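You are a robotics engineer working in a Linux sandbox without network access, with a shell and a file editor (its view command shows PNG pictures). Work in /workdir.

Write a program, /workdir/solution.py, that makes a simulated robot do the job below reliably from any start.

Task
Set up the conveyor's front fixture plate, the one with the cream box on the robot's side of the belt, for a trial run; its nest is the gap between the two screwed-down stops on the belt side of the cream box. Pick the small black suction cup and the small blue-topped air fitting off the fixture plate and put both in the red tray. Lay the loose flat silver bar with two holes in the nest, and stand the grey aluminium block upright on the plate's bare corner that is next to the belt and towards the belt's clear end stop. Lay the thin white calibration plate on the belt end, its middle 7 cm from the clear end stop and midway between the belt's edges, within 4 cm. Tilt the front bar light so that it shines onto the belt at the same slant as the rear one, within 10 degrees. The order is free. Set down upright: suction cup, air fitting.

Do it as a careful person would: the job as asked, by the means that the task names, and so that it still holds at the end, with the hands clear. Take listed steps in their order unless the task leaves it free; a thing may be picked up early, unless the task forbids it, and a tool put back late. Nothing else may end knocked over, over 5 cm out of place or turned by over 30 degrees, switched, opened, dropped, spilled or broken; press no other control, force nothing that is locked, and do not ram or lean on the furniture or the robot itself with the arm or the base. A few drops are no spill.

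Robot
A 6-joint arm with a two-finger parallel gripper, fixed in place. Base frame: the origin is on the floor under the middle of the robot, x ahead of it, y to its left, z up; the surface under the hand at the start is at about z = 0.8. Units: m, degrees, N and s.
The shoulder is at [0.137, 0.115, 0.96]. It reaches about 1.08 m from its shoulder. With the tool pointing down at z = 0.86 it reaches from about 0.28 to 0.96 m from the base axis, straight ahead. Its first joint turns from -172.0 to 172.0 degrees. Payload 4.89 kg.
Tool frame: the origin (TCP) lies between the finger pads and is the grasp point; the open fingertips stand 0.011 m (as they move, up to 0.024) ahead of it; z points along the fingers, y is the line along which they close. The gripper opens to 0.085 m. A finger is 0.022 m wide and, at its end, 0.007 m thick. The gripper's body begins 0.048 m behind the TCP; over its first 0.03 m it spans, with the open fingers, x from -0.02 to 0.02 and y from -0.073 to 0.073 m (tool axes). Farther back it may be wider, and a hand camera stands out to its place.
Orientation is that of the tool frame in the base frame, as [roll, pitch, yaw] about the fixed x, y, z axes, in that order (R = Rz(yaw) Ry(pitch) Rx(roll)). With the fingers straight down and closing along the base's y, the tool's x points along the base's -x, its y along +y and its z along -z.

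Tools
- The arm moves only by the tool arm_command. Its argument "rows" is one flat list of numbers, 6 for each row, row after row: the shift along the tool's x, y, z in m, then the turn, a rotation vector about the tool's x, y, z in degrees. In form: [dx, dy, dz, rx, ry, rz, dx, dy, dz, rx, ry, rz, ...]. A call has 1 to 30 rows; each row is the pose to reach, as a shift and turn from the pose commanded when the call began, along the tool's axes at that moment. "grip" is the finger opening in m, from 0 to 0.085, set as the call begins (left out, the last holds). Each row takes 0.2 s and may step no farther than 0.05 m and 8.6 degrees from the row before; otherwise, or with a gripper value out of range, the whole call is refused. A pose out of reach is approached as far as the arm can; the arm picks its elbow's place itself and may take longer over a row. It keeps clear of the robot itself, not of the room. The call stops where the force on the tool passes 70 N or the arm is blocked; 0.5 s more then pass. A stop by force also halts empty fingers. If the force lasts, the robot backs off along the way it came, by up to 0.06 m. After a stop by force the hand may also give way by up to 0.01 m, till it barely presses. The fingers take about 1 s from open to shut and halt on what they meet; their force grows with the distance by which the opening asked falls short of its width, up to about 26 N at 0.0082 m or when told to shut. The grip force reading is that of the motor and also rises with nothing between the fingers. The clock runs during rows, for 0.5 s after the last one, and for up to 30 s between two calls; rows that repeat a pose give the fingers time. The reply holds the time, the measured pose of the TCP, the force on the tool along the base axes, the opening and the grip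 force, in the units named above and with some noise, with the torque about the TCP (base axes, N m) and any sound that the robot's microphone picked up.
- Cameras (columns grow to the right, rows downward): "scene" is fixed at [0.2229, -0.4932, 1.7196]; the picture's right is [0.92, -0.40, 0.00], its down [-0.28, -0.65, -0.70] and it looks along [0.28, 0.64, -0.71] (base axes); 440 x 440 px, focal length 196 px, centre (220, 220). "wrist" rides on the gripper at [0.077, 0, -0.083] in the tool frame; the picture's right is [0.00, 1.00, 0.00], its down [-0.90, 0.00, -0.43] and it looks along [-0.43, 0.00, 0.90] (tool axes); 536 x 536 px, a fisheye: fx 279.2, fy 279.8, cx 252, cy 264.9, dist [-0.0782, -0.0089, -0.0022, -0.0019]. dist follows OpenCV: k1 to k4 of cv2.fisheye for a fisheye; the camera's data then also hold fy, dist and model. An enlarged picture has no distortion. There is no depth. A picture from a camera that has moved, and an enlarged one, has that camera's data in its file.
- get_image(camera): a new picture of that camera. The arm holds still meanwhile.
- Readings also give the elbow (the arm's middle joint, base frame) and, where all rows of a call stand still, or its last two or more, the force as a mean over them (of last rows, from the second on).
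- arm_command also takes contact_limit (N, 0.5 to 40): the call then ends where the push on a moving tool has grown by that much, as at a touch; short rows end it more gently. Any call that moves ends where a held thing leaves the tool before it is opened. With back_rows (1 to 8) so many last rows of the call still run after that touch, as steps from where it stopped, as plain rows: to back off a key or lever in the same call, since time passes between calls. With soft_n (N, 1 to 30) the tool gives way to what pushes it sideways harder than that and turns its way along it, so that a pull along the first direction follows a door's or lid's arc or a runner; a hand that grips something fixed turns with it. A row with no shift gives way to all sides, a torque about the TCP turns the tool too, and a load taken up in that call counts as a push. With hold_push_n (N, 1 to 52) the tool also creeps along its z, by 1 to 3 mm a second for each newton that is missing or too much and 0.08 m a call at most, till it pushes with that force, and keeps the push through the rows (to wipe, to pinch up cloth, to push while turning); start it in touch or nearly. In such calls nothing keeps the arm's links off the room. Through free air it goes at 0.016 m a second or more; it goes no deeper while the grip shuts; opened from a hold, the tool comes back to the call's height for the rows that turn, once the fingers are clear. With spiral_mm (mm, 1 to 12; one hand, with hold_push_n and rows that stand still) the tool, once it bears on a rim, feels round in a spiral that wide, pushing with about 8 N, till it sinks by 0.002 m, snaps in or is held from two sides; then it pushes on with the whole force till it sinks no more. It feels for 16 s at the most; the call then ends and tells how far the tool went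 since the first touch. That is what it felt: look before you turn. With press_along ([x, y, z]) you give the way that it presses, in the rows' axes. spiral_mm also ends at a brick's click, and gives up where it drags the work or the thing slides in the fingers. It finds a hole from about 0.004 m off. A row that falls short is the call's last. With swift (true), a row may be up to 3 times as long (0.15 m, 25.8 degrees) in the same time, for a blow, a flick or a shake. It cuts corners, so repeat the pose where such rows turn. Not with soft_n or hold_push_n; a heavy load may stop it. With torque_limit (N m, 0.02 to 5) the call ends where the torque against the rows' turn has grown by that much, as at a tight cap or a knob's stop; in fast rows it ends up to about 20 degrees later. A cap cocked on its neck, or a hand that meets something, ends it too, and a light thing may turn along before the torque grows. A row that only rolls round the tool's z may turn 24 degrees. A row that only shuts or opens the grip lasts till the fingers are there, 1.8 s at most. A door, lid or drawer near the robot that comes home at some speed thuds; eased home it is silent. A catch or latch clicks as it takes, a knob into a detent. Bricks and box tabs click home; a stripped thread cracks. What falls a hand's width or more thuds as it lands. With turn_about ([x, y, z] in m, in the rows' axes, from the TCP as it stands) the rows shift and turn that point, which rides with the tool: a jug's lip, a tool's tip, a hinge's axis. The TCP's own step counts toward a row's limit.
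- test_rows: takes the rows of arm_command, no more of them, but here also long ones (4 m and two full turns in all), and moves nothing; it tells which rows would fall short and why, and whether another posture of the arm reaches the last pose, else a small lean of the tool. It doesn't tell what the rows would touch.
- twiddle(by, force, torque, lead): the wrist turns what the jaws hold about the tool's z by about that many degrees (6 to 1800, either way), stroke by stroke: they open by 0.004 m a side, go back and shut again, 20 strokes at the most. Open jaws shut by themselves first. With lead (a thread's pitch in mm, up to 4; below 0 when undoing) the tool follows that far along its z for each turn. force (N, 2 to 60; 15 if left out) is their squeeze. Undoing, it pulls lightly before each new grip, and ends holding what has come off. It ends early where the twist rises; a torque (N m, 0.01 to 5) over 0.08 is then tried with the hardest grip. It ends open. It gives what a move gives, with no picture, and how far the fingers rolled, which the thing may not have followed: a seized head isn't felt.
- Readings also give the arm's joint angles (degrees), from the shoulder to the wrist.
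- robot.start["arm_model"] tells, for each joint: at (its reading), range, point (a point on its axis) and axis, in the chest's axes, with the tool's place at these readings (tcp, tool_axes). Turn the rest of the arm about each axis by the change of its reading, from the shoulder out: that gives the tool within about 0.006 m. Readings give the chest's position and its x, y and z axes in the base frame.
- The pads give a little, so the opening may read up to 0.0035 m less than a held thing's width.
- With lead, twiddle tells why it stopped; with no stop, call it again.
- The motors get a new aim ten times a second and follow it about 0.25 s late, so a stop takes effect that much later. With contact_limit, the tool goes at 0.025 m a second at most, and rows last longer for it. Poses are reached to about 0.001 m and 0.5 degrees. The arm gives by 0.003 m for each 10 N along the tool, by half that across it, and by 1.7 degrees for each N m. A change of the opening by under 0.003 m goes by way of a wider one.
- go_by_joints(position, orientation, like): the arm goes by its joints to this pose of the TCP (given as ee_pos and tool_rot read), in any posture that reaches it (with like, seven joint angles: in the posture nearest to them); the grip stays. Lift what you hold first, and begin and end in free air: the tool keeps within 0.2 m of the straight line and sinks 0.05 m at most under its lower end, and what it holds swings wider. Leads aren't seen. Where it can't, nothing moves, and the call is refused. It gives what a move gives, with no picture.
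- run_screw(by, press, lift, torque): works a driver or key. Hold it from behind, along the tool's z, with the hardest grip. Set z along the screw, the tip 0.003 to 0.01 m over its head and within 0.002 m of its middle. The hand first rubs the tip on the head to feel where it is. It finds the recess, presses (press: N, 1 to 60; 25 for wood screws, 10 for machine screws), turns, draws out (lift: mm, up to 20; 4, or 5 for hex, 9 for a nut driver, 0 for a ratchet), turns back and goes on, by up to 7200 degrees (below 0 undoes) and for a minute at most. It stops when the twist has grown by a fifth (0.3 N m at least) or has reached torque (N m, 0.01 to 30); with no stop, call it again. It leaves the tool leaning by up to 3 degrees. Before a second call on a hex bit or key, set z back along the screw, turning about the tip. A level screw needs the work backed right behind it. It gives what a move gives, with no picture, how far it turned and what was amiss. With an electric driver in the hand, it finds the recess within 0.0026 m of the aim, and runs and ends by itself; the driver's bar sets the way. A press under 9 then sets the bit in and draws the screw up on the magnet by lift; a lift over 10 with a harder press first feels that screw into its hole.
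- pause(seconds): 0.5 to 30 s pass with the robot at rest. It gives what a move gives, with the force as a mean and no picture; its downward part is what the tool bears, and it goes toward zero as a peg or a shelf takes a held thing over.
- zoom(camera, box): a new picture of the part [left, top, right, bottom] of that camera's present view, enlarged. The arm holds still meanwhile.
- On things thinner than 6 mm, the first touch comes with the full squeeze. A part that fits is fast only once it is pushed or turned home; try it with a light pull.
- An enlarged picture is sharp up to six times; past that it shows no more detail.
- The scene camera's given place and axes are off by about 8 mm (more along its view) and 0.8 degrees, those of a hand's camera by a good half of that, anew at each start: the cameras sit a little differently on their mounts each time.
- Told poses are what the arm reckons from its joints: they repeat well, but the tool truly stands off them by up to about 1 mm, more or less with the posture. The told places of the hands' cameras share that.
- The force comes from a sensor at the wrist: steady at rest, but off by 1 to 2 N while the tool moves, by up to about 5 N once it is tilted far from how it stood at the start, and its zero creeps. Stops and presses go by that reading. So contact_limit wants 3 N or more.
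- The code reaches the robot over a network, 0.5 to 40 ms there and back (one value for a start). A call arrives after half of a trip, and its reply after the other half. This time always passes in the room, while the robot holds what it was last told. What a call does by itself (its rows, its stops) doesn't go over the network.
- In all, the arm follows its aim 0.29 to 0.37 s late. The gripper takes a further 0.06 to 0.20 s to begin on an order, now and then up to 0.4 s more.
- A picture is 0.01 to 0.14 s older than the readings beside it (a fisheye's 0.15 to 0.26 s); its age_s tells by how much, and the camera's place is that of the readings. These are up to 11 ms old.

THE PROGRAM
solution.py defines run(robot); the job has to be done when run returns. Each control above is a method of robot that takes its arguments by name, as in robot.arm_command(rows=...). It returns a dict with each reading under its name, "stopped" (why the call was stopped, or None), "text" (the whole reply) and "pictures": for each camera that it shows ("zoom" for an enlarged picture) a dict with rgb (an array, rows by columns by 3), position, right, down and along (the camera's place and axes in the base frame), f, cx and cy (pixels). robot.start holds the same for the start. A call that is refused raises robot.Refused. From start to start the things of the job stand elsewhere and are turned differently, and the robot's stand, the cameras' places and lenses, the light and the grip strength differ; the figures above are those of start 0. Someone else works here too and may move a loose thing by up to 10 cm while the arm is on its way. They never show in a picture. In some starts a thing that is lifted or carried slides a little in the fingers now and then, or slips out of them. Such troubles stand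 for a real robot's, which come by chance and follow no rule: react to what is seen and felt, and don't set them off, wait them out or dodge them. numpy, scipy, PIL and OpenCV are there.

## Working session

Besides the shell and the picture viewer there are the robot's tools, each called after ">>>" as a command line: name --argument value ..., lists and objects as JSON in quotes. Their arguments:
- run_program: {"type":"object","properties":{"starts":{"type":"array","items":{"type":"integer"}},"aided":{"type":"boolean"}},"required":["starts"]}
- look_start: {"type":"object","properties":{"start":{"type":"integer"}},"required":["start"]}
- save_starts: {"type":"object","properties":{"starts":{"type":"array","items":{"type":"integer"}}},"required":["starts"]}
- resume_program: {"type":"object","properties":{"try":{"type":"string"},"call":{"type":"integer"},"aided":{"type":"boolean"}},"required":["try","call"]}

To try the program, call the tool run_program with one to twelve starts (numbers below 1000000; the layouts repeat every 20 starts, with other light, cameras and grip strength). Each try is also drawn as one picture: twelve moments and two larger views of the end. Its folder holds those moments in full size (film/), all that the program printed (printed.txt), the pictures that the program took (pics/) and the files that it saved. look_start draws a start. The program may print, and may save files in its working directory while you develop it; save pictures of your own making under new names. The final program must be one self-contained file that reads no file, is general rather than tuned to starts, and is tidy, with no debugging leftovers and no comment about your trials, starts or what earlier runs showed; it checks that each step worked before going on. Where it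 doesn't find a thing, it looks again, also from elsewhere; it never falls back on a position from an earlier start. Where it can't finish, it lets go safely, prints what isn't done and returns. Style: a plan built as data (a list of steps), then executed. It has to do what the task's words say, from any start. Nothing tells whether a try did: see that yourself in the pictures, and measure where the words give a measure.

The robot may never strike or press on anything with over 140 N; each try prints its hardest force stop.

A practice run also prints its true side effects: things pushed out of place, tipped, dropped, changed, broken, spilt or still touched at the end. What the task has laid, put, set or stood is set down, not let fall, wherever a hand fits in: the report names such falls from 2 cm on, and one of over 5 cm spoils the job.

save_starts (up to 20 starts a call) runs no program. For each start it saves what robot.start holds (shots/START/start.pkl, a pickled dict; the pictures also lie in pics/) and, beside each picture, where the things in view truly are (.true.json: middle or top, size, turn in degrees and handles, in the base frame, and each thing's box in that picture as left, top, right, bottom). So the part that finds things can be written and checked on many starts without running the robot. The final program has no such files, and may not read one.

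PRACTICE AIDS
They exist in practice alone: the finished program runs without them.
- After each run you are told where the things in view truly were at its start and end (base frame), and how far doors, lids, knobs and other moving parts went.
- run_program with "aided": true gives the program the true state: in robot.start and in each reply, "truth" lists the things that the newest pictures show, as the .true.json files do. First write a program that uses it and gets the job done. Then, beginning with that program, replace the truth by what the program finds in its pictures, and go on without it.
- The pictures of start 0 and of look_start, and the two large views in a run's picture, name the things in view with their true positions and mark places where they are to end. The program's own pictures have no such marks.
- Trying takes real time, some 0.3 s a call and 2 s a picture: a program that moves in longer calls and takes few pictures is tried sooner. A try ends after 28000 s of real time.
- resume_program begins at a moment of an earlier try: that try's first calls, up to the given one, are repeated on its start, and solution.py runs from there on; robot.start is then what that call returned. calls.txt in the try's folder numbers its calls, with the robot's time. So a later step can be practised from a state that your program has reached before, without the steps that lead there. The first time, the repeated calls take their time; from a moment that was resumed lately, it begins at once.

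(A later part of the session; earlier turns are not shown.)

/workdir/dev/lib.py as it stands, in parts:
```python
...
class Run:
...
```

```bash
cd /workdir && cat src/60_cell.py src/70_plan.py
```

```text
# ---------------------------------------------------------------- getting about and looking

TRAVEL_CLEARANCE = 0.025
GRIP_CLEARANCE = 0.004
STATION_LOOKOUTS = [(0.70, -5.0, 15.0), (0.68, -25.0, 10.0), (0.68, 18.0, 10.0), (0.55, 0.0, 0.0), (0.70, 0.0, 35.0)]
CALIBRATION_VIEWS = [(0, 0, 0.2), (-90, 0, 0.2), (-90, 30, 0.24), (0, 35, 0.3), (90, 30, 0.24), (90, 0, 0.2)]
LOOKOUTS = [((-0.005, -0.06, 0.0), 0.22, 0), ((-0.37, -0.08, TABLE_TOP), 0.33, 0), ((-0.37, 0.22, TABLE_TOP), 0.36, 0),
            ((-0.01, 0.0, 0.0), 0.24, -70), ((-0.3, 0.05, TABLE_TOP), 0.3, -80), ((-0.36, -0.24, TABLE_TOP), 0.36, 40),
            ((-0.33, 0.45, TABLE_TOP), 0.4, 0), ((-0.42, -0.05, TABLE_TOP), 0.27, 70), ((0.14, -0.1, BELT_TOP), 0.28, 0)]


class Cell:
    """The robot at the station, with what it has seen there."""

    def __init__(self, robot):
        self.arm = Arm(robot)
        self.camera = Camera(robot, self.arm)
        self.rest = self.arm.pose
        self.station = None
        self.places = {}
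        self.held, self.in_hand = None, None

    def survey(self):
        """Find the station by its cream box and learn how the hand camera sits on its mount."""
        for radius, bearing, lean in STATION_LOOKOUTS:
            self.arm.move(self.within_reach(Pose(turn(UP, bearing) @ [radius, 0.0, 1.3], attitude(bearing, lean))))
            picture = self.camera.wide()
            screws = find_lid_screws(picture, at_height(self.arm.pose.position, 0.8 - TABLE_TOP + LID_TOP), 0.3, 0.0008)
            if screws is None:
                continue
            station = fit_station([(picture, screws)])[0]
            lid, sightings = station.outer(LID_SCREWS.mean(axis=0)), []
            for yaw, lean, distance in CALIBRATION_VIEWS:
                self.arm.move(self.viewpoint(lid, distance, attitude(station.yaw + yaw, lean), 8.0))
                picture = self.camera.close_up(lid, 0.08)
                screws = find_lid_screws(picture, lid, 0.095, 0.00025)
                if screws is not None:
                    sightings.append((picture, screws))
            if len(sightings) >= len(CALIBRATION_VIEWS) - 2:
                self.station, self.camera.error = fit_station(sightings)
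                return
        raise Setback("the fixture plate's cream box is not to be seen")

    def obstacles(self, but=None):
        return ([Box(self.station, *part) for part in FIXED_PARTS]
                + [thing.box(pose) for thing, pose in self.places.items() if thing not in (but, TRAY)]
                + (TRAY.walls(self.places[TRAY]) if TRAY in self.places else []))

    def clearance(self, points, but=None):
        return min(box.distance(points).min() for box in self.obstacles(but))

    def level_under(self, point):
        """The height of the fixed surface under a point."""
        local = self.station.inner(point)[:2]
        tops = [high[2] for low, high in FIXED_PARTS if (local > low[:2]).all() and (local < high[:2]).all()]
        return self.station.position[2] + max(tops, default=TABLE_TOP)

    def within_reach(self, pose, about=None, most=50.0):
        """The pose, leant outwards about a point as little as the arm needs to reach it."""
        about = pose.position if about is None else about
        for lean in np.arange(0.0, most + 0.1, 1.0 if most < 20.0 else 2.5):
            leant = pose.turned(turn(unit(np.cross(about, UP)), lean), about)
            if self.arm.reaches(leant):
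                return leant
        raise Setback("a place lies out of the arm's reach")

    def viewpoint(self, target, distance, axes, aside=0.0):
        return self.within_reach(self.camera.stand(target, distance, axes, aside), target)

    def travel(self, target):
        """Go to a pose in free air, over whatever lies between."""
        start = self.arm.pose
        points = hand_points(self.arm.opening, 0.012)
        if self.held:
            box = self.held.box(self.in_hand)
            points = np.vstack([points, self.in_hand.outer(box_points(box.low, box.high, 0.015))])
        lowest = min(start.position[2], target.position[2])
        for height in np.arange(lowest, max(lowest, self.station.position[2] + 0.2) + 0.01, 0.02):
            ends = [pose if pose.position[2] >= height else
                    self.within_reach(Pose(at_height(pose.position, height), pose.axes)) for pose in (start, target)]
            swept = np.vstack([pose.outer(points) for pose in ends[:1] + way(*ends, 0.02, 10.0, eased=False)])
            if self.clearance(swept) > TRAVEL_CLEARANCE:
                stations = [pose for pose in ends if pose is not start and pose is not target]
                return self.arm.move(*stations, target, step=0.03 if self.held else 0.045)
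        raise Setback("there is no free way to a place")

    def spot(self, thing, picture, centre, half):
        """Poses of the thing near a point on a surface, the likeliest first."""
        found = sorted(thing.spot(picture, centre, half), key=lambda entry: -entry[0])
        return [(score, pose) for score, pose in found if abs(self.level_under(pose.position) - centre[2]) < 0.005]

    def glance(self, thing, point):
        """The thing's pose if an enlarged picture from here shows it near that point."""
        picture = self.camera.close_up(point + thing.size[2] / 2 * UP, thing.radius + 0.025)
        found = self.spot(thing, picture, point, 0.025)
        return found[0][1] if found and found[0][0] > thing.sure else None

    def inspect(self, thing, point, yaw=None):
        """Look closely at where the thing should be, from another side too if it doesn't show."""
        yaw = tilt_and_yaw(self.arm.pose.axes)[2] if yaw is None else yaw
        distance = 0.16 + max(thing.size[2], 1.2 * thing.radius)
        for view_yaw, aside in ((yaw, thing.aside), (yaw - 60.0 * np.sign(yaw - heading(point)), 18.0 - thing.aside)):
            self.travel(self.viewpoint(point, distance, attitude(view_yaw), aside))
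            pose = self.glance(thing, point)
            if pose:
                self.places[thing] = pose
                return pose
        self.places.pop(thing, None)
        return None

    def search(self, things, near=None):
        """Look round from one lookout after another until all these things are found."""
        lookouts = [(self.station.outer(point), distance, yaw) for point, distance, yaw in LOOKOUTS]
        if near is not None:
            lookouts.sort(key=lambda lookout: level_distance(lookout[0], near))
        missing = list(things)
        for point, distance, yaw in lookouts:
            self.travel(self.viewpoint(point, distance, attitude(yaw)))
            picture = self.camera.wide()
            for thing in list(missing):
                rough = self.spot(thing, picture, point, 0.8 * distance)[:3]
                pose = next(filter(None, (self.glance(thing, guess.position) for _, guess in rough)), None)
                if pose:
                    self.places[thing] = pose
                    missing.remove(thing)
            if not missing:
                return
        raise Setback("not to be seen: " + ", ".join(thing.name for thing in missing))

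    def find(self, thing, yaw_for=lambda pose: None):
        """The thing's pose from a fresh close look, wherever it has got to."""
        near = self.arm.pose.position
        for _ in range(3):
            if thing not in self.places:
                self.search([thing], near)
            near = self.places[thing].position
            pose = self.inspect(thing, near, yaw_for(self.places[thing]))
            if pose:
                return pose
        raise Setback(f"the {thing.name} doesn't show in a close look")

    # ------------------------------------------------------------ picking and placing

    def choose_grasp(self, thing, pose):
        """The tool pose and opening that take the thing with the most room round the hand."""
        options = []
        for (yaw, (rank, tip), shift, gap, lean) in itertools.product(
                thing.grasp_yaws(pose), enumerate(thing.tip_heights), (0.0, 0.003, -0.003), (0.016, 0.01), (0, 20)):
            yaw = wrap(yaw)
            cost = abs(yaw - heading(pose.position) + 10.0) / 90 + rank + abs(shift) * 300 + (0.016 - gap) * 200 + lean / 4
            options.append((cost, yaw, tip, shift, min(thing.grip_width + gap, FULL_OPENING), lean))
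        hands, best = {}, (-np.inf, None, None)
        for cost, yaw, tip, shift, opening, lean in sorted(options):
            if opening not in hands:
                hands[opening] = np.vstack([hand_points(opening), hand_points(thing.grip_width)])
            axes = attitude(yaw, lean)
            tips = pose.position + (tip + 0.011 * np.sin(np.radians(lean))) * UP + shift * axes[:, 0]
            tool = Pose(tips - tip_reach(thing.grip_width) * axes[:, 2], axes)
            room = min(self.clearance(tool.outer(hands[opening]), thing), GRIP_CLEARANCE)
            if room > best[0] + 0.0005 and abs(yaw) < 135.0 and self.arm.reaches(tool):
                best = (room, tool, opening)
            if best[0] > GRIP_CLEARANCE - 0.0005:
                break
        if best[0] < 0.0:
            raise Setback(f"there is no room to take the {thing.name}")
        return best[1:]

    def pick(self, thing):
        pose = self.find(thing, lambda seen: tilt_and_yaw(self.choose_grasp(thing, seen)[0].axes)[2])
        tool, opening = self.choose_grasp(thing, pose)
        self.arm.grip(opening)
        self.arm.move(self.within_reach(tool.shifted((thing.size[2] + 0.03) * UP)), tool.shifted((thing.size[2] + 0.006) * UP))
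        if thing.size[2] < 0.01:
            sink = tip_reach(thing.grip_width) - tip_reach(opening) + thing.tip_heights[0]
            if not self.arm.feel(tool.shifted(-(sink + 0.006) * UP)):
                raise Setback(f"there is no surface under the {thing.name}")
            rise = (self.arm.pose.position[2] + sink - tool.position[2]) * UP
            if rise[2] > 0.0055:
                raise Setback(f"a finger came down on the {thing.name}")
            tool, pose = tool.shifted(rise), pose.shifted(rise)
            self.arm.follow([tool])
        elif self.arm.feel(tool, 0.004):
            raise Setback(f"a finger met something on the way to the {thing.name}")
        self.arm.grip(0.0)
        if abs(self.arm.opening - thing.grip_width + 0.001) > 0.0045:
            raise Setback(f"the fingers missed the {thing.name}")
        self.held, self.in_hand = thing, self.arm.pose.inverse() @ pose
        del self.places[thing]
        self.arm.move(self.within_reach(tool.shifted(0.05 * UP)), step=0.015)
        self.check_hold()

    def check_hold(self):
        if self.arm.opening < self.held.grip_width / 2:
            raise Setback(f"the {self.held.name} slipped out of the fingers")

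    def choose_release(self, goals):
        """Of these poses for the held thing, the one that leaves the hand most room; with the tool's pose."""
        hand = hand_points(min(self.arm.opening + 0.014, FULL_OPENING))
        options = []
        for goal in goals:
            tool = goal @ self.in_hand.inverse()
            yaw = tilt_and_yaw(tool.axes)[2]
            room = min(self.clearance(tool.outer(hand)), 2 * GRIP_CLEARANCE)
            if room > 0.0 and abs(yaw - heading(goal.position)) < 125.0:
                options.append((abs(yaw - heading(goal.position) + 10.0) / 90 - 1000 * room, goal, tool))
        if not options:
            raise Setback(f"there is no room to set the {self.held.name} down")
        _, goal, tool = min(options, key=lambda option: option[0])
        return goal, self.within_reach(tool, goal.position, 12.0)

    def put(self, goals):
        thing = self.held
        goal, tool = self.choose_release(goals)
        self.travel(self.within_reach(tool.shifted(0.06 * UP), goal.position + 0.06 * UP))
        self.check_hold()
        self.arm.move(self.within_reach(tool.shifted(0.025 * UP), goal.position + 0.025 * UP), step=0.015)
        if not self.arm.feel(tool.shifted(-0.008 * UP), 0.002):
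            raise Setback(f"the {thing.name} found no surface")
        self.let_go()
        self.places[thing] = goal

    def let_go(self):
        self.arm.grip(min(self.arm.opening + 0.014, FULL_OPENING))
        self.held = None
        self.arm.move(self.within_reach(self.arm.pose.shifted(0.06 * UP)), step=0.02)

    def recover(self):
        """After a setback: set down what is still held, and lift the open hand clear."""
        if self.held and self.arm.opening > 0.003:
            self.arm.feel(Pose(at_height(self.arm.pose.position, self.level_under(self.arm.pose.position)), self.arm.pose.axes), 0.004)
        self.let_go()


# ---------------------------------------------------------------- the steps


class InTray:
    def goals(self, cell, thing):
        tray = cell.find(TRAY)
        others = [pose.position for other, pose in cell.places.items() if other is not TRAY]
        spots = tray.outer([[along, 0.0, 0.002] for along in (-0.03, 0.03)])
        spot = max(spots, key=lambda point: min([0.055] + [level_distance(point, other) for other in others])
                   + 0.01 * np.hypot(*point[:2]))
        return [Pose(spot, turn(UP, yaw)) for yaw in range(0, 360, 20)]

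    def holds(self, cell, pose):
        return (np.abs(cell.places[TRAY].inner(pose.position)) < np.array(TRAY.size) / 2).all()


@dataclass
class OnFixture:
    point: np.ndarray
    leeway: tuple
    yaws: tuple

    def goals(self, cell, thing):
        return [cell.station @ Pose(self.point, turn(UP, yaw)) for yaw in self.yaws]

    def holds(self, cell, pose):
        return (np.abs(cell.station.inner(pose.position) - self.point) < self.leeway).all()


@dataclass
class OnBeltEnd:
    from_stop: float
    leeway: float

    def point(self, cell):
        return cell.belt_end + self.from_stop * cell.station.axes[:, 1]

    def goals(self, cell, thing):
        return [Pose(self.point(cell), turn(UP, cell.station.yaw + yaw)) for yaw in (90, 270)]

    def holds(self, cell, pose):
        return np.linalg.norm(pose.position - self.point(cell)) < self.leeway


@dataclass
class Transfer:
    words: str
    thing: Thing
    place: object

    def do(self, cell):
        cell.pick(self.thing)
        cell.put(self.place.goals(cell, self.thing))

    def done(self, cell):
        return self.place.holds(cell, cell.find(self.thing))


@dataclass
class Survey:
    words: str

    def do(self, cell):
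        cell.survey()
        end = cell.station.outer([BELT_MIDDLE, END_STOP + 0.04, BELT_TOP])
        cell.travel(cell.viewpoint(end, 0.28, attitude(cell.station.yaw, 25.0), 5.0))
        cell.belt_end = fit_belt_end(cell.camera.close_up(end, 0.12), cell.station)
        cell.search([CUP, FITTING, BAR, BLOCK, PLATE, TRAY])

    def done(self, cell):
        return cell.belt_end is not None


@dataclass
class MatchLights:
    words: str
    leeway: float

    def measure(self, cell):
        """Slant and pivot of the front and the rear light."""
        front, rear = [], []
        for x, z, lean in ((0.03, 0.215, 45.0), (-0.01, 0.165, 56.0)):
            cell.travel(cell.within_reach(cell.station @ Pose(np.array([x, FRONT_PIVOT[1], z]), attitude(0.0, lean))))
            front.append(cell.camera.close_up(cell.station.outer(FRONT_PIVOT), 0.065))
            rear.append(cell.camera.close_up(cell.station.outer(REAR_PIVOT), 0.065))
        fits = fit_light(front, cell.station, FRONT_PIVOT), fit_light(rear, cell.station, REAR_PIVOT)
        print('lights', fits)
        if None in fits:
            raise Setback("a bar light is not to be seen")
        return fits

    def do(self, cell):
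        (slant, pivot), (wanted, _) = self.measure(cell)
        along = cell.station.axes[:, 1]
        pivot = pivot - 0.06 * along

        def hold(angle, back=0.0):
            axes = turn(-along, angle) @ attitude(cell.station.yaw + 90.0)
            return Pose(pivot - (0.01 + back) * axes[:, 2], axes)

        first = next(angle for angle in np.arange(slant, 80.0) if cell.arm.reaches(hold(angle)))
        cell.arm.grip(0.06)
        cell.travel(cell.within_reach(hold(first, 0.065), pivot))
        if cell.arm.feel(hold(first), 0.005, 4.0):
            raise Setback("a finger met something on the way to the front light")
        cell.arm.grip(0.0)
        if abs(cell.arm.opening - LIGHT_WIDTH) > 0.007:
            raise Setback("the fingers missed the front light")
        angles = np.linspace(first, wanted, int(abs(wanted - first) / 2.5) + 2)
        cell.arm.follow([hold(angle) for angle in angles] + [hold(wanted)] * 2)
        cell.arm.grip(0.06)
        cell.arm.move(cell.within_reach(hold(wanted, 0.08), pivot), step=0.02)

    def done(self, cell):
        (slant, _), (wanted, _) = self.measure(cell)
        return abs(slant - wanted) <= self.leeway


PLAN = [
    Survey("find the station and the loose things"),
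    Transfer("stand the suction cup in the red tray", CUP, InTray()),
    Transfer("stand the air fitting in the red tray", FITTING, InTray()),
    Transfer("lay the calibration plate on the belt end", PLATE, OnBeltEnd(0.07, 0.025)),
    Transfer("lay the silver bar in the nest", BAR, OnFixture(NEST, (0.015, 0.03, 0.005), (0, 180))),
    Transfer("stand the aluminium block on the bare corner", BLOCK,
             OnFixture(BARE_CORNER, (0.016, 0.016, 0.005), (0, 90, 180, 270))),
    MatchLights("tilt the front bar light to the rear one's slant", 5.0),
]


def run(robot):
    cell = Cell(robot)
    for step in PLAN:
        for _ in range(3):
            try:
                step.do(cell)
                if step.done(cell):
                    break
                print("check failed:", step.words)
            except (Setback, robot.Refused) as setback:
                print(f"Setback in '{step.words}': {setback}")
                cell.recover()
    cell.travel(cell.rest)
```

```bash
cd /workdir && cat dev/harness.py dev/lib.py dev/build.sh && cat runs/008_start0/dev.txt
```

```text
# ======== dev harness
import pickle as _pk, time as _time
class _Rec:
    def __init__(s, robot):
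        s._r = robot; s.start = robot.start; s.Refused = robot.Refused; s.log = [('start', {}, robot.start, '')]; s.truth = {}; s._t(robot.start); s.tag = ''
    def _t(s, rep):
        for t in rep.get('truth', []):
            s.truth[t['name']] = {**s.truth.get(t['name'], {}), **t}
    def __getattr__(s, name):
        def call(**kw):
            import sys
            f = sys._getframe(1); names = []
            while f and len(names) < 7: names.append(f.f_code.co_name); f = f.f_back
            rep = getattr(s._r, name)(**kw); s._t(rep)
            s.log.append((name, kw, rep, s.tag or '<'.join(names)))
            if rep.get('stopped') and 'as much as was asked' not in rep['stopped']: print('#', len(s.log) - 1, 'STOP', rep['stopped'], rep.get('ee_pos'), rep.get('opening'))
            for l in rep['text'].split('\n'):
                if any(w in l for w in ('sound', 'heard', 'thud', 'out of reach', 'short')): print('#', len(s.log) - 1, l)
            return rep
        return call
_N = {CUP:'spare suction cup',FITTING:'push-in air fitting',BAR:'spare stop block',BLOCK:'aluminium sample block',PLATE:'dotted calibration plate',TRAY:'reject tray'}
_LOG = open('dev.txt', 'w')
def _p(*a): print(len(REC.log) - 1, *a, file=_LOG, flush=True)
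np.set_printoptions(precision=4, suppress=True, linewidth=200)
def _wrap(cls, name, after):
    f = getattr(cls, name)
    def g(self, *a, **k):
        r = f(self, *a, **k); after(self, r, *a); return r
    setattr(cls, name, g)
def _spot(self, r, thing, picture, centre, half):
    T = REC.truth.get(_N[thing]); e = ''
    if T and r: e = f"err {((thing.middle(r[0][1]) - T.get('centre', T.get('top')))[:2] * 1000).round(1)} tilt {T.get('tilt')}"
    _p('spot', thing.name, 'wide' if half > 0.05 else 'close', [round(float(s), 2) for s, _ in r][:3], r and (r[0][1].position, round(r[0][1].yaw), round(r[0][1].axes[2, 2], 1)), e)
_wrap(Cell, 'spot', _spot)
_wrap(Cell, 'survey', lambda s, r: (_p('station', s.station.position, round(s.station.yaw, 2), s.camera.error), _pk.dump((s.station.position, s.station.axes, s.camera.error), open('cal.pkl', 'wb'))))
_wrap(Cell, 'choose_grasp', lambda s, r, t, p: _p('grasp', t.name, r[0].position, tilt_and_yaw(r[0].axes).round(), r[1]))
_wrap(Cell, 'choose_release', lambda s, r, g: _p('release', r[0].position, r[1].position, tilt_and_yaw(r[1].axes).round()))
_wrap(Arm, 'feel', lambda s, r, t, *a: _p('feel', r, 'left', ((s.pose.position - t.position) * 1000).round(1), REC.log[-1][2]['force']))
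_wrap(Arm, 'grip', lambda s, r, o: _p('grip', round(o, 4), s.opening, REC.log[-1][2]['gripper_force'], REC.log[-1][2]['force'], REC.log[-1][2]['torque']))
def _hold(s, r):
    if not REC.truth: return
    REC.tag = 'inhand'; s.camera.close_up(s.arm.pose.outer(s.held.middle(s.in_hand)), s.held.radius + 0.02); REC.tag = ''
    T = REC.truth[_N[s.held]]
    _p('inhand', s.held.name, s.arm.opening, 'off', ((s.arm.pose.inner(T['centre']) - s.held.middle(s.in_hand)) * 1000).round(1), 'tilt', T['tilt'])
_wrap(Cell, 'check_hold', _hold)
_run = run
def run(robot):
    global REC
    REC = _Rec(robot); t0 = _time.process_time()
    try:
        _run(REC)
    finally:
        print('# cpu', round(_time.process_time() - t0, 1), 'pictures', sum(1 for l in REC.log if l[0] in ('zoom', 'get_image')))
        _pk.dump(REC.log, open('log.pkl', 'wb'))
import glob,pickle,sys
for _f in sorted(glob.glob('/workdir/src/*.py')): exec(compile(open(_f).read(),_f,'exec'))
np.set_printoptions(precision=4,suppress=True,linewidth=170)
class Run:
    def __init__(s,d):
        s.d=d; s.log=pickle.load(open(d+'/log.pkl','rb')); st=s.start=s.log[0][2]
        s.arm=Arm(s); s.cam=Camera(s,s.arm); s.err=np.zeros(6)
    def pic(s,i):
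        return Picture(list(s.log[i][2]['pictures'].values())[0],s.cam.mount,s.err)
    def idx(s,tag=''):
        return [i for i,l in enumerate(s.log) if l[0] in('zoom','get_image') and tag in l[3]]
    def pics(s,tag): return [s.pic(i) for i in s.idx(tag)]
    def truth(s,name,upto=None):
        T=None
        for l in s.log[:None if upto is None else upto+1]:
            for t in l[2].get('truth',[]):
                if t['name']==name: T={**(T or {}),**t}
        return T
    def calib(s,tag='cal'):
        o=np.array(s.truth('belt end')['top'])-[0.886,-0.205,1.017]+[0.74,-0.042,1.05]; s.o=o
        s.S=[(p,find_lid_screws(p,o+LID_SCREWS.mean(0),0.09,0.00025)) for p in s.pics(tag)]
        s.st,s.err=fit_station(s.S); return s
def bgr(p): return np.ascontiguousarray(np.clip(p.rgb,0,255).astype(np.uint8)[...,::-1])
def grid(ims,cols,path='v/a.png',size=None):
    if size: ims=[cv2.resize(i,(size,size),interpolation=cv2.INTER_AREA if size<i.shape[0] else cv2.INTER_CUBIC) for i in ims]
    ims=list(ims)
    while len(ims)%cols: ims.append(np.zeros_like(ims[0]))
    cv2.imwrite(path,np.vstack([np.hstack(ims[i:i+cols]) for i in range(0,len(ims),cols)]))
def plane(p,st,origin,a,b,na,nb,res,g=0.01,gamma=0.7):
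    """columns along a, rows along b (station frame)"""
    origin=np.array(origin,float)
    G=origin+np.arange(na)[None,:,None]*res*a+np.arange(nb)[:,None,None]*res*b
    im=(255*(np.clip(p.colours(st.outer(G)),0,255)/255)**gamma).astype(np.uint8)[...,::-1].copy()
    for i in range(int(na*res/g)+1):
        if i%2==0: cv2.putText(im,f'{(origin+i*g*a)@abs(a)*1000:.0f}',(int(i*g/res)-10,10),0,0.35,(0,255,0))
        for j in range(int(nb*res/g)+1): cv2.circle(im,(round(i*g/res),round(j*g/res)),1,(0,0,255),-1)
    for j in range(0,int(nb*res/g)+1,2): cv2.putText(im,f'{(origin+j*g*b)@abs(b)*1000:.0f}',(0,int(j*g/res)+4),0,0.35,(0,255,0))
    return im
cd /workdir
if [ "$1" = dev ]; then cat src/*.py dev/harness.py $2 > solution.py; else cat src/*.py > solution.py; fi
python3 -m py_compile solution.py && rm -rf __pycache__
14 station [ 0.7399 -0.0422  1.0497] -0.03 [-0.0021 -0.001  -0.0085 -0.166  -0.0597 -0.4699]
18 spot suction cup wide [0.84] (array([0.7425, 0.0057, 1.0497]), 0, np.float64(1.0)) err [-1.5 -1.3] tilt 0
19 spot suction cup close [0.85, 0.45] (array([0.7431, 0.0054, 1.0497]), 0, np.float64(1.0)) err [-0.9 -1.6] tilt 0
19 spot air fitting wide [0.97] (array([ 0.7218, -0.1321,  1.0497]), 0, np.float64(1.0)) err [-1.2 -1.1] tilt 0
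20 spot air fitting close [0.98] (array([ 0.7221, -0.132 ,  1.0497]), 0, np.float64(1.0)) err [-0.9 -1. ] tilt 0
20 spot silver bar wide [] [] 
20 spot aluminium block wide [] [] 
20 spot calibration plate wide [] [] 
20 spot red tray wide [] [] 
22 spot silver bar wide [0.6] (array([ 0.3401, -0.1182,  0.7997]), -2, np.float64(1.0)) err [-0.9 -1.2] tilt 0
23 spot silver bar close [0.48] (array([ 0.3402, -0.1178,  0.7997]), 177, np.float64(1.0)) err [-0.8 -0.8] tilt 0
23 spot aluminium block wide [0.64, 0.33] (array([0.4497, 0.0066, 0.7997]), 16, np.float64(1.0)) err [-1.3 -1.4] tilt 0
24 spot aluminium block close [0.68] (array([0.4501, 0.0072, 0.7997]), 16, np.float64(1.0)) err [-0.9 -0.8] tilt 0
24 spot calibration plate wide [0.84, 0.34, 0.31] (array([ 0.2742, -0.2001,  0.7997]), 90, np.float64(1.0)) err [-0.8 -0.1] tilt 0
25 spot calibration plate close [0.81, 0.38, 0.34] (array([ 0.2743, -0.2004,  0.7997]), 90, np.float64(1.0)) err [-0.7 -0.4] tilt 0
25 spot red tray wide [] [] 
27 spot red tray wide [0.8] (array([0.4033, 0.3336, 0.7997]), 168, np.float64(1.0)) err [-1.7 -3.4] tilt 0
28 spot red tray close [0.8] (array([0.4037, 0.3337, 0.7997]), 168, np.float64(1.0)) err [-1.3 -3.3] tilt 0
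28 grasp suction cup [0.7431 0.0054 1.0848] [  0.  -0. -90.] 0.024
30 spot suction cup close [0.99, 0.49, 0.43] (array([0.7431, 0.006 , 1.0497]), 0, np.float64(1.0)) err [-0.9 -1. ] tilt 0
30 grasp suction cup [0.7431 0.003  1.0848] [  0.  -0. -90.] 0.024
31 grip 0.024 0.0245 0.0 [-0.7, 0.7, 0.1] [-0.11, -0.1, -0.01]
33 feel False left [ 0.1 -0.4 -0.2] [-0.9, 0.5, -0.2]
34 grip 0.0 0.008 25.5 [-0.2, 0.0, -0.2] [-0.01, -0.04, 0.0]
36 inhand suction cup 0.008 off [ 0.9  0.3 -2.1] tilt 0
38 grip 0.014 0.014 0.1 [-0.1, 0.3, 0.0] [-0.05, -0.02, 0.0]
41 spot suction cup wide [0.5, 0.36] (array([0.1905, 0.1252, 0.7997]), 0, np.float64(1.0)) err [-331.5  -58.8] tilt 104
42 spot suction cup close [0.47, 0.45, 0.39] (array([0.1917, 0.0907, 0.7997]), 0, np.float64(1.0)) err [-330.3  -93.3] tilt 104
43 spot suction cup close [0.36] (array([0.1915, 0.0545, 0.7997]), 0, np.float64(1.0)) err [-330.5 -129.5] tilt 104
45 spot suction cup wide [0.79, 0.41] (array([0.5201, 0.1893, 0.7997]), 0, np.float64(1.0)) err [-1.9  5.3] tilt 104
46 spot suction cup close [0.88] (array([0.5204, 0.189 , 0.7997]), 0, np.float64(1.0)) err [-1.6  5. ] tilt 104
46 grasp suction cup [0.5204 0.189  0.8348] [ 0. -0. 15.] 0.024
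48 spot suction cup close [0.4, 0.39] (array([0.5249, 0.1872, 0.7997]), 0, np.float64(1.0)) err [2.9 3.2] tilt 104
50 spot suction cup close [0.4] (array([0.5228, 0.1896, 0.7997]), 0, np.float64(1.0)) err [0.8 5.6] tilt 104
52 spot suction cup wide [0.53] (array([0.1915, 0.1262, 0.7997]), 0, np.float64(1.0)) err [-330.5  -57.8] tilt 104
53 spot suction cup close [0.47, 0.44, 0.36] (array([0.1915, 0.0914, 0.7997]), 0, np.float64(1.0)) err [-330.5  -92.6] tilt 104
55 spot suction cup wide [0.5, 0.43] (array([0.1904, 0.1056, 0.7997]), 0, np.float64(1.0)) err [-331.6  -78.4] tilt 104
56 spot suction cup close [0.46, 0.4] (array([0.1931, 0.0711, 0.7997]), 0, np.float64(1.0)) err [-328.9 -112.9] tilt 104
57 spot suction cup close [0.36, 0.35] (array([ 0.1931, -0.0247,  0.7997]), 0, np.float64(1.0)) err [-328.9 -208.7] tilt 104
59 spot suction cup wide [0.78, 0.44] (array([0.5201, 0.1893, 0.7997]), 0, np.float64(1.0)) err [-1.9  5.3] tilt 104
60 spot suction cup close [0.89] (array([0.5207, 0.1893, 0.7997]), 0, np.float64(1.0)) err [-1.3  5.3] tilt 104
60 grasp suction cup [0.5207 0.1893 0.8348] [ 0. -0. 15.] 0.024
62 spot suction cup close [0.41, 0.39, 0.35] (array([0.5252, 0.1872, 0.7997]), 0, np.float64(1.0)) err [3.2 3.2] tilt 104
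64 spot suction cup close [0.45, 0.35] (array([0.5222, 0.1896, 0.7997]), 0, np.float64(1.0)) err [0.2 5.6] tilt 104
66 spot suction cup wide [0.51, 0.36] (array([0.1915, 0.1262, 0.7997]), 0, np.float64(1.0)) err [-330.5  -57.8] tilt 104
67 spot suction cup close [0.47, 0.45, 0.38] (array([0.1921, 0.0914, 0.7997]), 0, np.float64(1.0)) err [-329.9  -92.6] tilt 104
68 spot suction cup close [] [] 
70 spot suction cup wide [0.48, 0.47, 0.43] (array([0.1904, 0.1064, 0.7997]), 0, np.float64(1.0)) err [-331.6  -77.6] tilt 104
71 spot suction cup close [0.47, 0.38] (array([0.1931, 0.0719, 0.7997]), 0, np.float64(1.0)) err [-328.9 -112.1] tilt 104
72 spot suction cup close [0.45, 0.4, 0.39] (array([ 0.1931, -0.1447,  0.7997]), 0, np.float64(1.0)) err [-328.9 -328.7] tilt 104
73 spot suction cup close [0.39] (array([ 0.1931, -0.106 ,  0.7997]), 0, np.float64(1.0)) err [-328.9 -290. ] tilt 104
75 spot suction cup wide [0.79, 0.41] (array([0.5201, 0.1893, 0.7997]), 0, np.float64(1.0)) err [-1.9  5.3] tilt 104
76 spot suction cup close [0.89] (array([0.5207, 0.1893, 0.7997]), 0, np.float64(1.0)) err [-1.3  5.3] tilt 104
76 grasp suction cup [0.5207 0.1893 0.8348] [ 0. -0. 15.] 0.024
78 spot suction cup close [0.4, 0.39] (array([0.5252, 0.1875, 0.7997]), 0, np.float64(1.0)) err [3.2 3.5] tilt 104
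80 spot suction cup close [0.43] (array([0.5225, 0.1896, 0.7997]), 0, np.float64(1.0)) err [0.5 5.6] tilt 104
81 grip 0.028 0.028 0.2 [-0.2, 1.0, 0.6] [-0.14, -0.03, -0.01]
84 spot suction cup wide [0.52] (array([0.1905, 0.1262, 0.7997]), 0, np.float64(1.0)) err [-331.5  -57.8] tilt 104
85 spot suction cup close [0.47, 0.46, 0.39] (array([0.1917, 0.1274, 0.7997]), 0, np.float64(1.0)) err [-330.3  -56.6] tilt 104
87 spot suction cup wide [0.5, 0.46, 0.45] (array([0.1904, 0.1064, 0.7997]), 0, np.float64(1.0)) err [-331.6  -77.6] tilt 104
88 spot suction cup close [0.44, 0.4] (array([0.1925, 0.0719, 0.7997]), 0, np.float64(1.0)) err [-329.5 -112.1] tilt 104
89 spot suction cup close [] [] 
90 spot suction cup close [] [] 
92 spot suction cup wide [0.79, 0.43, 0.39] (array([0.5201, 0.1893, 0.7997]), 0, np.float64(1.0)) err [-1.9  5.3] tilt 104
93 spot suction cup close [0.88] (array([0.5204, 0.1896, 0.7997]), 0, np.float64(1.0)) err [-1.6  5.6] tilt 104
93 grasp suction cup [0.5204 0.1896 0.8348] [ 0. -0. 15.] 0.024
95 spot suction cup close [0.41, 0.39] (array([0.5246, 0.1875, 0.7997]), 0, np.float64(1.0)) err [2.6 3.5] tilt 104
97 spot suction cup close [0.4] (array([0.5228, 0.1893, 0.7997]), 0, np.float64(1.0)) err [0.8 5.3] tilt 104
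99 spot suction cup wide [0.51, 0.36] (array([0.1915, 0.1262, 0.7997]), 0, np.float64(1.0)) err [-330.5  -57.8] tilt 104
100 spot suction cup close [0.46, 0.41, 0.35] (array([0.1921, 0.1271, 0.7997]), 0, np.float64(1.0)) err [-329.9  -56.9] tilt 104
101 spot suction cup close [] [] 
103 spot suction cup wide [0.48, 0.46, 0.44] (array([0.1904, 0.1064, 0.7997]), 0, np.float64(1.0)) err [-331.6  -77.6] tilt 104
104 spot suction cup close [0.45, 0.39] (array([0.1925, 0.0719, 0.7997]), 0, np.float64(1.0)) err [-329.5 -112.1] tilt 104
105 spot suction cup close [0.45, 0.4, 0.39] (array([ 0.1931, -0.1463,  0.7997]), 0, np.float64(1.0)) err [-328.9 -330.3] tilt 104
106 spot suction cup close [] [] 
108 spot suction cup wide [0.81, 0.42, 0.35] (array([0.5201, 0.1893, 0.7997]), 0, np.float64(1.0)) err [-1.9  5.3] tilt 104
109 spot suction cup close [0.88] (array([0.5201, 0.1896, 0.7997]), 0, np.float64(1.0)) err [-1.9  5.6] tilt 104
109 grasp suction cup [0.5201 0.1896 0.8348] [ 0. -0. 15.] 0.024
111 spot suction cup close [0.39, 0.39] (array([0.5252, 0.1875, 0.7997]), 0, np.float64(1.0)) err [3.2 3.5] tilt 104
113 spot suction cup close [0.42] (array([0.5228, 0.1896, 0.7997]), 0, np.float64(1.0)) err [0.8 5.6] tilt 104
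115 spot suction cup wide [0.49, 0.37] (array([0.1915, 0.1262, 0.7997]), 0, np.float64(1.0)) err [-330.5  -57.8] tilt 104
116 spot suction cup close [0.46, 0.44, 0.39] (array([0.1918, 0.0917, 0.7997]), 0, np.float64(1.0)) err [-330.2  -92.3] tilt 104
117 spot suction cup close [] [] 
119 spot suction cup wide [0.5, 0.47, 0.45] (array([0.1904, 0.1064, 0.7997]), 0, np.float64(1.0)) err [-331.6  -77.6] tilt 104
120 spot suction cup close [0.44, 0.4] (array([0.1928, 0.0716, 0.7997]), 0, np.float64(1.0)) err [-329.2 -112.4] tilt 104
121 spot suction cup close [] [] 
122 spot suction cup close [0.46, 0.4, 0.37] (array([ 0.1934, -0.1452,  0.7997]), 0, np.float64(1.0)) err [-328.6 -329.2] tilt 104
124 spot suction cup wide [0.8, 0.39] (array([0.5201, 0.1893, 0.7997]), 0, np.float64(1.0)) err [-1.9  5.3] tilt 104
125 spot suction cup close [0.88] (array([0.5204, 0.1893, 0.7997]), 0, np.float64(1.0)) err [-1.6  5.3] tilt 104
125 grasp suction cup [0.5204 0.1893 0.8348] [ 0. -0. 15.] 0.024
127 spot suction cup close [0.4, 0.39, 0.36] (array([0.5249, 0.1872, 0.7997]), 0, np.float64(1.0)) err [2.9 3.2] tilt 104
129 spot suction cup close [0.45, 0.36] (array([0.5228, 0.1893, 0.7997]), 0, np.float64(1.0)) err [0.8 5.3] tilt 104
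130 grip 0.042 0.042 0.1 [0.0, 1.0, 0.0] [-0.14, -0.02, 0.0]
131 grasp air fitting [ 0.7213 -0.1349  1.0844] [   0.   -0. -105.] 0.03
134 spot air fitting close [0.97] (array([ 0.7221, -0.1319,  1.0497]), 0, np.float64(1.0)) err [-0.9 -0.9] tilt 0
134 grasp air fitting [ 0.7213 -0.1347  1.0844] [   0.   -0. -105.] 0.03
135 grip 0.03 0.03 0.0 [-0.3, 0.6, -0.5] [-0.09, -0.06, -0.02]
137 feel False left [0.3 0.1 0.4] [0.1, 0.1, 0.0]
138 grip 0.0 0.0147 25.8 [-0.3, 0.1, -0.3] [-0.01, -0.04, -0.01]
140 inhand air fitting 0.0145 off [ 0.4  0.  -0.3] tilt 1
143 spot red tray close [0.87] (array([0.4047, 0.3347, 0.7997]), 169, np.float64(1.0)) err [-0.3 -2.3] tilt 0
143 release [0.4341 0.3288 0.8017] [0.4362 0.3306 0.8366] [-0. -0. 35.]
145 inhand air fitting 0.0145 off [ 0.6 -0.1 -0.6] tilt 1
147 feel True left [-0.  -0.3 10.1] [-0.3, 1.2, 0.6]
148 grip 0.0285 0.0285 0.0 [-0.5, 1.0, 0.3] [-0.14, -0.08, -0.01]
151 spot air fitting close [0.98] (array([0.4329, 0.3274, 0.8017]), 0, np.float64(1.0)) err [-0.1 -0.6] tilt 0
151 grasp calibration plate [ 0.2743 -0.2004  0.8168] [  0.  -0. -90.] 0.085
154 spot calibration plate close [0.89, 0.45, 0.45] (array([ 0.2743, -0.2009,  0.7997]), 90, np.float64(1.0)) err [-0.7 -0.9] tilt 0
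154 grasp calibration plate [ 0.2743 -0.2009  0.8168] [  0.  -0. -90.] 0.085
155 grip 0.085 0.0853 0.1 [0.2, 0.7, -0.2] [-0.11, 0.02, 0.01]
157 feel True left [0.  0.3 5.9] [-0.2, 0.9, 0.4]
159 grip 0.0 0.07 25.9 [0.0, 1.0, 2.2] [-0.03, 0.03, -0.02]
161 inhand calibration plate 0.07 off [ 0.2 -0.2 -0.3] tilt 0
161 release [ 0.8831 -0.1968  1.0167] [ 0.8832 -0.1972  1.0346] [  0.  -0. -90.]
164 inhand calibration plate 0.07 off [ 0.5  0.5 -0. ] tilt 5
166 feel True left [-0.4 -0.1  8.2] [0.1, 0.2, -0.6]
167 grip 0.084 0.0845 0.1 [0.1, 0.5, -0.4] [-0.07, 0.01, 0.0]
170 spot calibration plate close [0.9, 0.57, 0.51] (array([ 0.8829, -0.1972,  1.0167]), 90, np.float64(1.0)) err [-0.1 -1.2] tilt 0
170 grasp silver bar [ 0.3402 -0.1178  0.8247] [ 0. -0. -3.] 0.035
172 spot silver bar close [0.51] (array([ 0.3399, -0.1181,  0.7997]), 178, np.float64(1.0)) err [-1.1 -1.1] tilt 0
172 grasp silver bar [ 0.3399 -0.1181  0.8247] [ 0. -0. -2.] 0.035
173 grip 0.035 0.0355 0.1 [0.3, 1.3, 0.2] [-0.18, 0.04, -0.01]
175 feel True left [-0.3  0.7  6.4] [0.1, 0.4, 0.1]
177 grip 0.0 0.0187 26.5 [0.0, 1.1, -0.7] [-0.14, -0.02, -0.02]
179 inhand silver bar 0.0187 off [-1.5 -0.8 -0.1] tilt 1
179 release [ 0.7429 -0.0422  1.0497] [ 0.7432 -0.0429  1.0747] [-0.  0. -0.]
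182 inhand silver bar 0.0187 off [-1.3 -0.6 -0.2] tilt 0
184 feel True left [ 0.3 -0.2  8.7] [-0.4, 0.6, -0.1]
185 grip 0.0327 0.0333 0.0 [-0.6, 0.8, -0.7] [-0.11, -0.11, -0.01]
188 spot silver bar close [0.52, 0.52] (array([ 0.7435, -0.0437,  1.0497]), 0, np.float64(1.0)) err [-0.5 -0.7] tilt 0
188 grasp aluminium block [0.4501 0.0072 0.8422] [ 0. -0. 16.] 0.046
190 spot aluminium block close [0.48] (array([0.4499, 0.0074, 0.7997]), 18, np.float64(1.0)) err [-1.1 -0.6] tilt 0
190 grasp aluminium block [0.4499 0.0074 0.8422] [ 0. -0. 18.] 0.046
191 grip 0.046 0.046 0.0 [-0.2, 0.4, -0.8] [-0.06, -0.03, 0.01]
193 feel False left [ 0.4  0.5 -0.3] [0.0, 0.6, -0.5]
194 grip 0.0 0.03 25.9 [-0.4, 0.3, -0.3] [-0.04, -0.05, 0.01]
196 inhand aluminium block 0.03 off [-2.  -0.1 -0.2] tilt 0
196 release [ 0.7349 -0.1652  1.0497] [ 0.7355 -0.1648  1.0921] [ 0. -0.  0.]
198 grip 0.014 0.014 0.0 [-0.8, -0.3, -0.7] [0.04, -0.11, -0.01]
201 spot aluminium block wide [0.37, 0.34] (array([ 0.7462, -0.0765,  1.0497]), 2, np.float64(1.0)) err [175.2 -31.5] tilt 0
202 spot aluminium block close [0.4, 0.38, 0.37] (array([ 0.7396, -0.0802,  1.0497]), 0, np.float64(1.0)) err [168.6 -35.2] tilt 0
203 spot aluminium block close [0.39, 0.38, 0.38] (array([ 0.7396, -0.0803,  1.0497]), 0, np.float64(1.0)) err [168.6 -35.3] tilt 0
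205 spot aluminium block wide [0.38] (array([ 0.7466, -0.0206,  1.0497]), -1, np.float64(1.0)) err [175.6  24.4] tilt 0
206 spot aluminium block close [0.43, 0.41] (array([ 0.746 , -0.0205,  1.0497]), 0, np.float64(1.0)) err [175.   24.5] tilt 0
208 spot aluminium block wide [] [] 
210 spot aluminium block wide [] [] 
212 spot aluminium block wide [] [] 
214 spot aluminium block wide [0.3] (array([ 0.1761, -0.2109,  0.7997]), 1, np.float64(1.0)) err [-394.9 -165.9] tilt 0
215 spot aluminium block close [] [] 
217 spot aluminium block wide [] [] 
219 spot aluminium block wide [] [] 
221 spot aluminium block wide [] [] 
222 grip 0.028 0.028 0.0 [0.6, -0.1, 0.2] [0.03, 0.07, -0.02]
225 spot aluminium block wide [] [] 
227 spot aluminium block wide [] [] 
229 spot aluminium block wide [0.46] (array([ 0.5695, -0.0452,  0.7997]), 10, np.float64(1.0)) err [-1.5 -0.2] tilt 0
230 spot aluminium block close [0.41] (array([ 0.5697, -0.0455,  0.7997]), 10, np.float64(1.0)) err [-1.3 -0.5] tilt 0
232 spot aluminium block wide [0.42, 0.35] (array([ 0.7465, -0.0206,  1.0497]), -1, np.float64(1.0)) err [175.5  24.4] tilt 0
233 spot aluminium block close [0.37, 0.36] (array([ 0.7462, -0.0208,  1.0497]), -2, np.float64(1.0)) err [175.2  24.2] tilt 0
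234 spot aluminium block close [0.36, 0.33] (array([ 0.7461, -0.0211,  1.0497]), 0, np.float64(1.0)) err [175.1  23.9] tilt 0
236 spot aluminium block wide [] [] 
238 spot aluminium block wide [] [] 
240 spot aluminium block wide [0.43] (array([ 0.7463, -0.0759,  1.0497]), 0, np.float64(1.0)) err [175.3 -30.9] tilt 0
241 spot aluminium block close [0.4, 0.38] (array([ 0.7396, -0.0765,  1.0497]), 0, np.float64(1.0)) err [168.6 -31.5] tilt 0
243 spot aluminium block wide [] [] 
245 spot aluminium block wide [] [] 
246 grip 0.042 0.042 0.1 [0.5, 0.6, -0.1] [-0.07, 0.07, 0.0]
254 grip 0.06 0.06 0.1 [0.8, -0.1, 1.4] [0.02, 0.14, -0.04]
256 feel False left [-0.6 -0.5 -0.4] [0.7, 0.5, 0.0]
257 grip 0.0 0.034 25.6 [-2.2, 0.1, -0.4] [-0.03, 0.05, -0.06]
259 grip 0.06 0.0607 0.0 [0.7, -0.5, 0.8] [0.07, 0.11, 0.0]
```

```bash
cd /workdir && ls runs/008_start0 runs/008_start0/film | head -40; cat runs/008_start0/printed.txt; sed -n '30,42p;192,200p' runs/008_start0/calls.txt | cut -c1-260; cat > /tmp/a.py <<'E'
exec(open('/workdir/dev/lib.py').read())
r=Run('runs/008_start0')
for i in (35,37,195,197):
    n,kw,rep,tag=r.log[i]
    print(i,tag); print(np.array(kw['rows']).reshape(-1,6)); print(rep['text'])
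E
python3 /tmp/a.py
```

```text
runs/008_start0:
cal.pkl
calls.txt
dev.txt
film
film.png
log.pkl
pics
printed.txt
solution.py

runs/008_start0/film:
00_0s.png
01_24s.png
02_55s.png
03_76s.png
04_101s.png
05_136s.png
06_177s.png
07_225s.png
08_284s.png
09_334s.png
10_418s.png
11_511s.png
# 37 STOP stopped in row 23: the held thing left the tool; the commanded pose is now the measured one [0.4379, 0.2494, 1.1626] 0.0
# 37 heard: thud, thud
Setback in 'stand the suction cup in the red tray': stopped in row 23: the held thing left the tool; the commanded pose is now the measured one
Setback in 'stand the suction cup in the red tray': the suction cup doesn't show in a close look
Setback in 'stand the suction cup in the red tray': the suction cup doesn't show in a close look
# 197 STOP stopped in row 25: the held thing left the tool; the commanded pose is now the measured one [0.6502, -0.0954, 1.1733] 0.0
# 197 heard: thud
Setback in 'stand the aluminium block on the bare corner': stopped in row 25: the held thing left the tool; the commanded pose is now the measured one
Setback in 'stand the aluminium block on the bare corner': not to be seen: aluminium block
Setback in 'stand the aluminium block on the bare corner': not to be seen: aluminium block
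lights ((5.0, array([0.8069, 0.3558, 1.1115])), (40.0, array([0.9849, 0.3556, 1.1108])))
lights ((40.0, array([0.8055, 0.3558, 1.1126])), (41.0, array([0.9824, 0.3556, 1.1122])))
# cpu 33.8 pictures 127
30 49.5 s zoom
31 52.8 s arm_command
32 55.5 s arm_command
33 57.7 s arm_command
34 59.9 s arm_command
35 62.1 s arm_command
36 62.2 s zoom
37 67.5 s arm_command
38 69.3 s arm_command
39 71.6 s arm_command
40 75.6 s arm_command
41 75.7 s get_image
42 76.2 s zoom
192 371.8 s arm_command
193 375.0 s arm_command
194 377.4 s arm_command
195 379.7 s arm_command
196 379.7 s zoom
197 385.4 s arm_command
198 387.3 s arm_command
199 389.5 s arm_command
200 391.7 s arm_command
35 follow<move<pick<do<run<run<<module>
[[ 0.      0.     -0.0027 -0.      0.0053 -0.0053]
 [ 0.0001  0.     -0.0091 -0.      0.0181 -0.0181]
 [ 0.0001  0.     -0.0197 -0.      0.0394 -0.0394]
 [ 0.0002  0.     -0.0304 -0.      0.0606 -0.0606]
 [ 0.0003  0.     -0.0411 -0.0001  0.0819 -0.0819]
 [ 0.0003  0.     -0.0475 -0.0001  0.0947 -0.0947]
 [ 0.0004  0.     -0.0501 -0.0001  0.1    -0.1   ]
 [ 0.0004  0.     -0.0501 -0.0001  0.1    -0.1   ]]
time: 62.1
ee_pos: [0.7427, 0.0027, 1.1349]
tool_rot: [179.9, 0.1, 90.4]
force: [-0.5, 0.7, -0.9]
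torque: [-0.12, -0.09, 0.02]
opening: 0.008
gripper_force: 25.7
joint angles: [-11.0, 24.8, 0.0, 60.7, 85.6, 90.1, 78.6]
elbow: [0.2359, -0.0269, 1.346]
joints allow a turn about the tool's z of: [90.0, -250.0]
chest position: [0.0001, 0.0, 0.96]
chest axes: [[1.0, 0.0, 0.0], [0.0, 1.0, 0.0], [0.0, 0.0, 1.0]]
37 follow<move<travel<inspect<find<goals<do
[[-0.      0.     -0.0044  0.      0.      0.    ]
 [-0.      0.     -0.0149  0.      0.      0.    ]
 [-0.      0.     -0.0254  0.      0.      0.    ]
 [-0.0001  0.0001 -0.0297  0.      0.      0.    ]
 [ 0.0058 -0.0037 -0.0298  0.0014  0.0014  0.    ]
 [ 0.0197 -0.0128 -0.0298  0.0048  0.0048  0.    ]
 [ 0.042  -0.0285 -0.0299  0.0105  0.0105  0.    ]
 [ 0.0633 -0.045  -0.0299  0.0161  0.0161  0.    ]
 [ 0.0837 -0.062  -0.03    0.0218  0.0218  0.    ]
 [ 0.103  -0.0796 -0.0301  0.0274  0.0274  0.    ]
 [ 0.1213 -0.0978 -0.0301  0.0331  0.0331  0.    ]
 [ 0.1385 -0.1164 -0.0302  0.0387  0.0387  0.    ]
 [ 0.1547 -0.1354 -0.0303  0.0444  0.0444  0.    ]
 [ 0.1698 -0.1549 -0.0303  0.05    0.05    0.    ]
 [ 0.1838 -0.1746 -0.0304  0.0556  0.0556  0.    ]
 [ 0.1968 -0.1947 -0.0304  0.0613  0.0613  0.    ]
 [ 0.2086 -0.215  -0.0305  0.0669  0.0669  0.    ]
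 [ 0.2194 -0.2355 -0.0305  0.0726  0.0726  0.    ]
 [ 0.2291 -0.2561 -0.0306  0.0782  0.0782  0.    ]
 [ 0.2377 -0.2768 -0.0306  0.0839  0.0839  0.    ]
 [ 0.2453 -0.2975 -0.0307  0.0895  0.0895  0.    ]
 [ 0.2517 -0.3183 -0.0307  0.0952  0.0952  0.    ]
 [ 0.2551 -0.3307 -0.0308  0.0986  0.0986  0.    ]
 [ 0.2564 -0.3359 -0.0308  0.1     0.1     0.    ]
 [ 0.2564 -0.3359 -0.0248  0.1     0.1     0.    ]
 [ 0.2564 -0.3359 -0.0105  0.1     0.1     0.    ]
 [ 0.2565 -0.3359  0.0134  0.1     0.1     0.    ]
 [ 0.2565 -0.336   0.0373  0.1     0.1     0.    ]
 [ 0.2565 -0.336   0.0612  0.1     0.1     0.    ]
 [ 0.2566 -0.3361  0.085   0.1     0.1     0.    ]]
time: 67.5
ee_pos: [0.4379, 0.2494, 1.1626]
tool_rot: [-179.9, 0.2, 90.4]
force: [-0.3, 0.0, -1.0]
torque: [-0.02, -0.04, 0.0]
opening: 0.0
gripper_force: 20.4
joint angles: [16.2, -7.9, 0.0, 94.4, 86.4, 90.1, 105.9]
elbow: [0.0019, -0.01, 1.3811]
joints allow a turn about the tool's z of: [70.0, -280.0]
chest position: [-0.0003, 0.0001, 0.96]
chest axes: [[1.0, 0.0003, 0.0002], [-0.0003, 1.0, -0.0001], [-0.0002, 0.0001, 1.0]]
heard: thud, thud
stopped in row 23: the held thing left the tool; the commanded pose is now the measured one
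195 follow<move<pick<do<run<run<<module>
[[ 0.     -0.     -0.0027  0.0106  0.0053  0.0026]
 [ 0.0001 -0.     -0.0091  0.0362  0.0181  0.0089]
 [ 0.0002 -0.0001 -0.0197  0.0787  0.0393  0.0194]
 [ 0.0003 -0.0001 -0.0304  0.1213  0.0606  0.0299]
 [ 0.0004 -0.0002 -0.0411  0.1639  0.0819  0.0404]
 [ 0.0005 -0.0002 -0.0475  0.1894  0.0946  0.0467]
 [ 0.0005 -0.0002 -0.0501  0.2     0.0999  0.0494]
 [ 0.0005 -0.0002 -0.0501  0.2     0.0999  0.0494]]
time: 379.7
ee_pos: [0.4495, 0.007, 0.8922]
tool_rot: [179.8, 0.1, -162.1]
force: [0.2, 0.6, -1.1]
torque: [-0.08, 0.02, 0.0]
opening: 0.03
gripper_force: 25.9
joint angles: [-19.2, -5.0, 0.0, 134.4, 129.4, 89.8, -37.1]
elbow: [0.027, 0.0189, 1.3831]
joints allow a turn about the tool's z of: [210.0, -130.0]
chest position: [0.0001, 0.0, 0.96]
chest axes: [[1.0, 0.0, 0.0], [0.0, 1.0, 0.0], [0.0, 0.0, 1.0]]
197 follow<move<travel<put<do<run<run
[[-0.      0.     -0.0065  0.      0.      0.    ]
 [-0.      0.0001 -0.0222  0.      0.      0.    ]
 [-0.0001  0.0002 -0.0484  0.      0.      0.    ]
 [-0.0001  0.0003 -0.0746  0.      0.      0.    ]
 [-0.0002  0.0004 -0.1007  0.      0.      0.    ]
 [-0.0002  0.0004 -0.1269  0.      0.      0.    ]
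 [-0.0003  0.0005 -0.1531  0.      0.      0.    ]
 [-0.0003  0.0006 -0.1793  0.      0.      0.    ]
 [-0.0004  0.0007 -0.2054  0.      0.      0.    ]
 [-0.0004  0.0008 -0.2316  0.      0.      0.    ]
 [-0.0004  0.0009 -0.2578  0.      0.      0.    ]
 [-0.0005  0.001  -0.2735  0.      0.      0.    ]
 [-0.0005  0.001  -0.28    0.      0.      0.    ]
 [-0.0056 -0.0028 -0.28    0.0008 -0.0011  0.3521]
 [-0.0177 -0.0121 -0.28    0.0027 -0.0038  1.197 ]
 [-0.0376 -0.0281 -0.28    0.0057 -0.0084  2.6053]
 [-0.057  -0.045  -0.2801  0.0086 -0.013   4.0136]
 [-0.076  -0.0626 -0.2801  0.0114 -0.0177  5.4219]
 [-0.0945 -0.081  -0.2801  0.0141 -0.0225  6.8301]
 [-0.1124 -0.1002 -0.2802  0.0167 -0.0274  8.2384]
 [-0.1298 -0.1201 -0.2802  0.0192 -0.0323  9.6467]
 [-0.1467 -0.1407 -0.2802  0.0215 -0.0373 11.055 ]
 [-0.1629 -0.162  -0.2803  0.0237 -0.0423 12.4633]
 [-0.1786 -0.184  -0.2803  0.0258 -0.0475 13.8715]
 [-0.1937 -0.2067 -0.2804  0.0278 -0.0527 15.2798]
 [-0.2081 -0.2301 -0.2804  0.0297 -0.0579 16.6881]
 [-0.2164 -0.2444 -0.2805  0.0308 -0.0611 17.5331]
 [-0.2198 -0.2504 -0.2805  0.0312 -0.0624 17.8851]
 [-0.2198 -0.2505 -0.2775  0.0312 -0.0624 17.8851]
 [-0.2198 -0.2505 -0.2704  0.0312 -0.0624 17.8851]]
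time: 385.4
ee_pos: [0.6502, -0.0954, 1.1733]
tool_rot: [-179.7, -0.1, -174.3]
force: [1.3, -0.3, -1.0]
torque: [0.0, 0.14, -0.01]
opening: 0.0
gripper_force: 18.7
joint angles: [-22.0, 12.4, 0.0, 71.6, 84.2, 90.3, -27.7]
elbow: [0.148, -0.0279, 1.3749]
joints allow a turn about the tool's z of: [200.0, -140.0]
chest position: [0.0008, -0.0008, 0.9601]
chest axes: [[1.0, -0.0003, -0.0007], [0.0003, 1.0, 0.0007], [0.0007, -0.0007, 1.0]]
heard: thud
stopped in row 25: the held thing left the tool; the commanded pose is now the measured one
```

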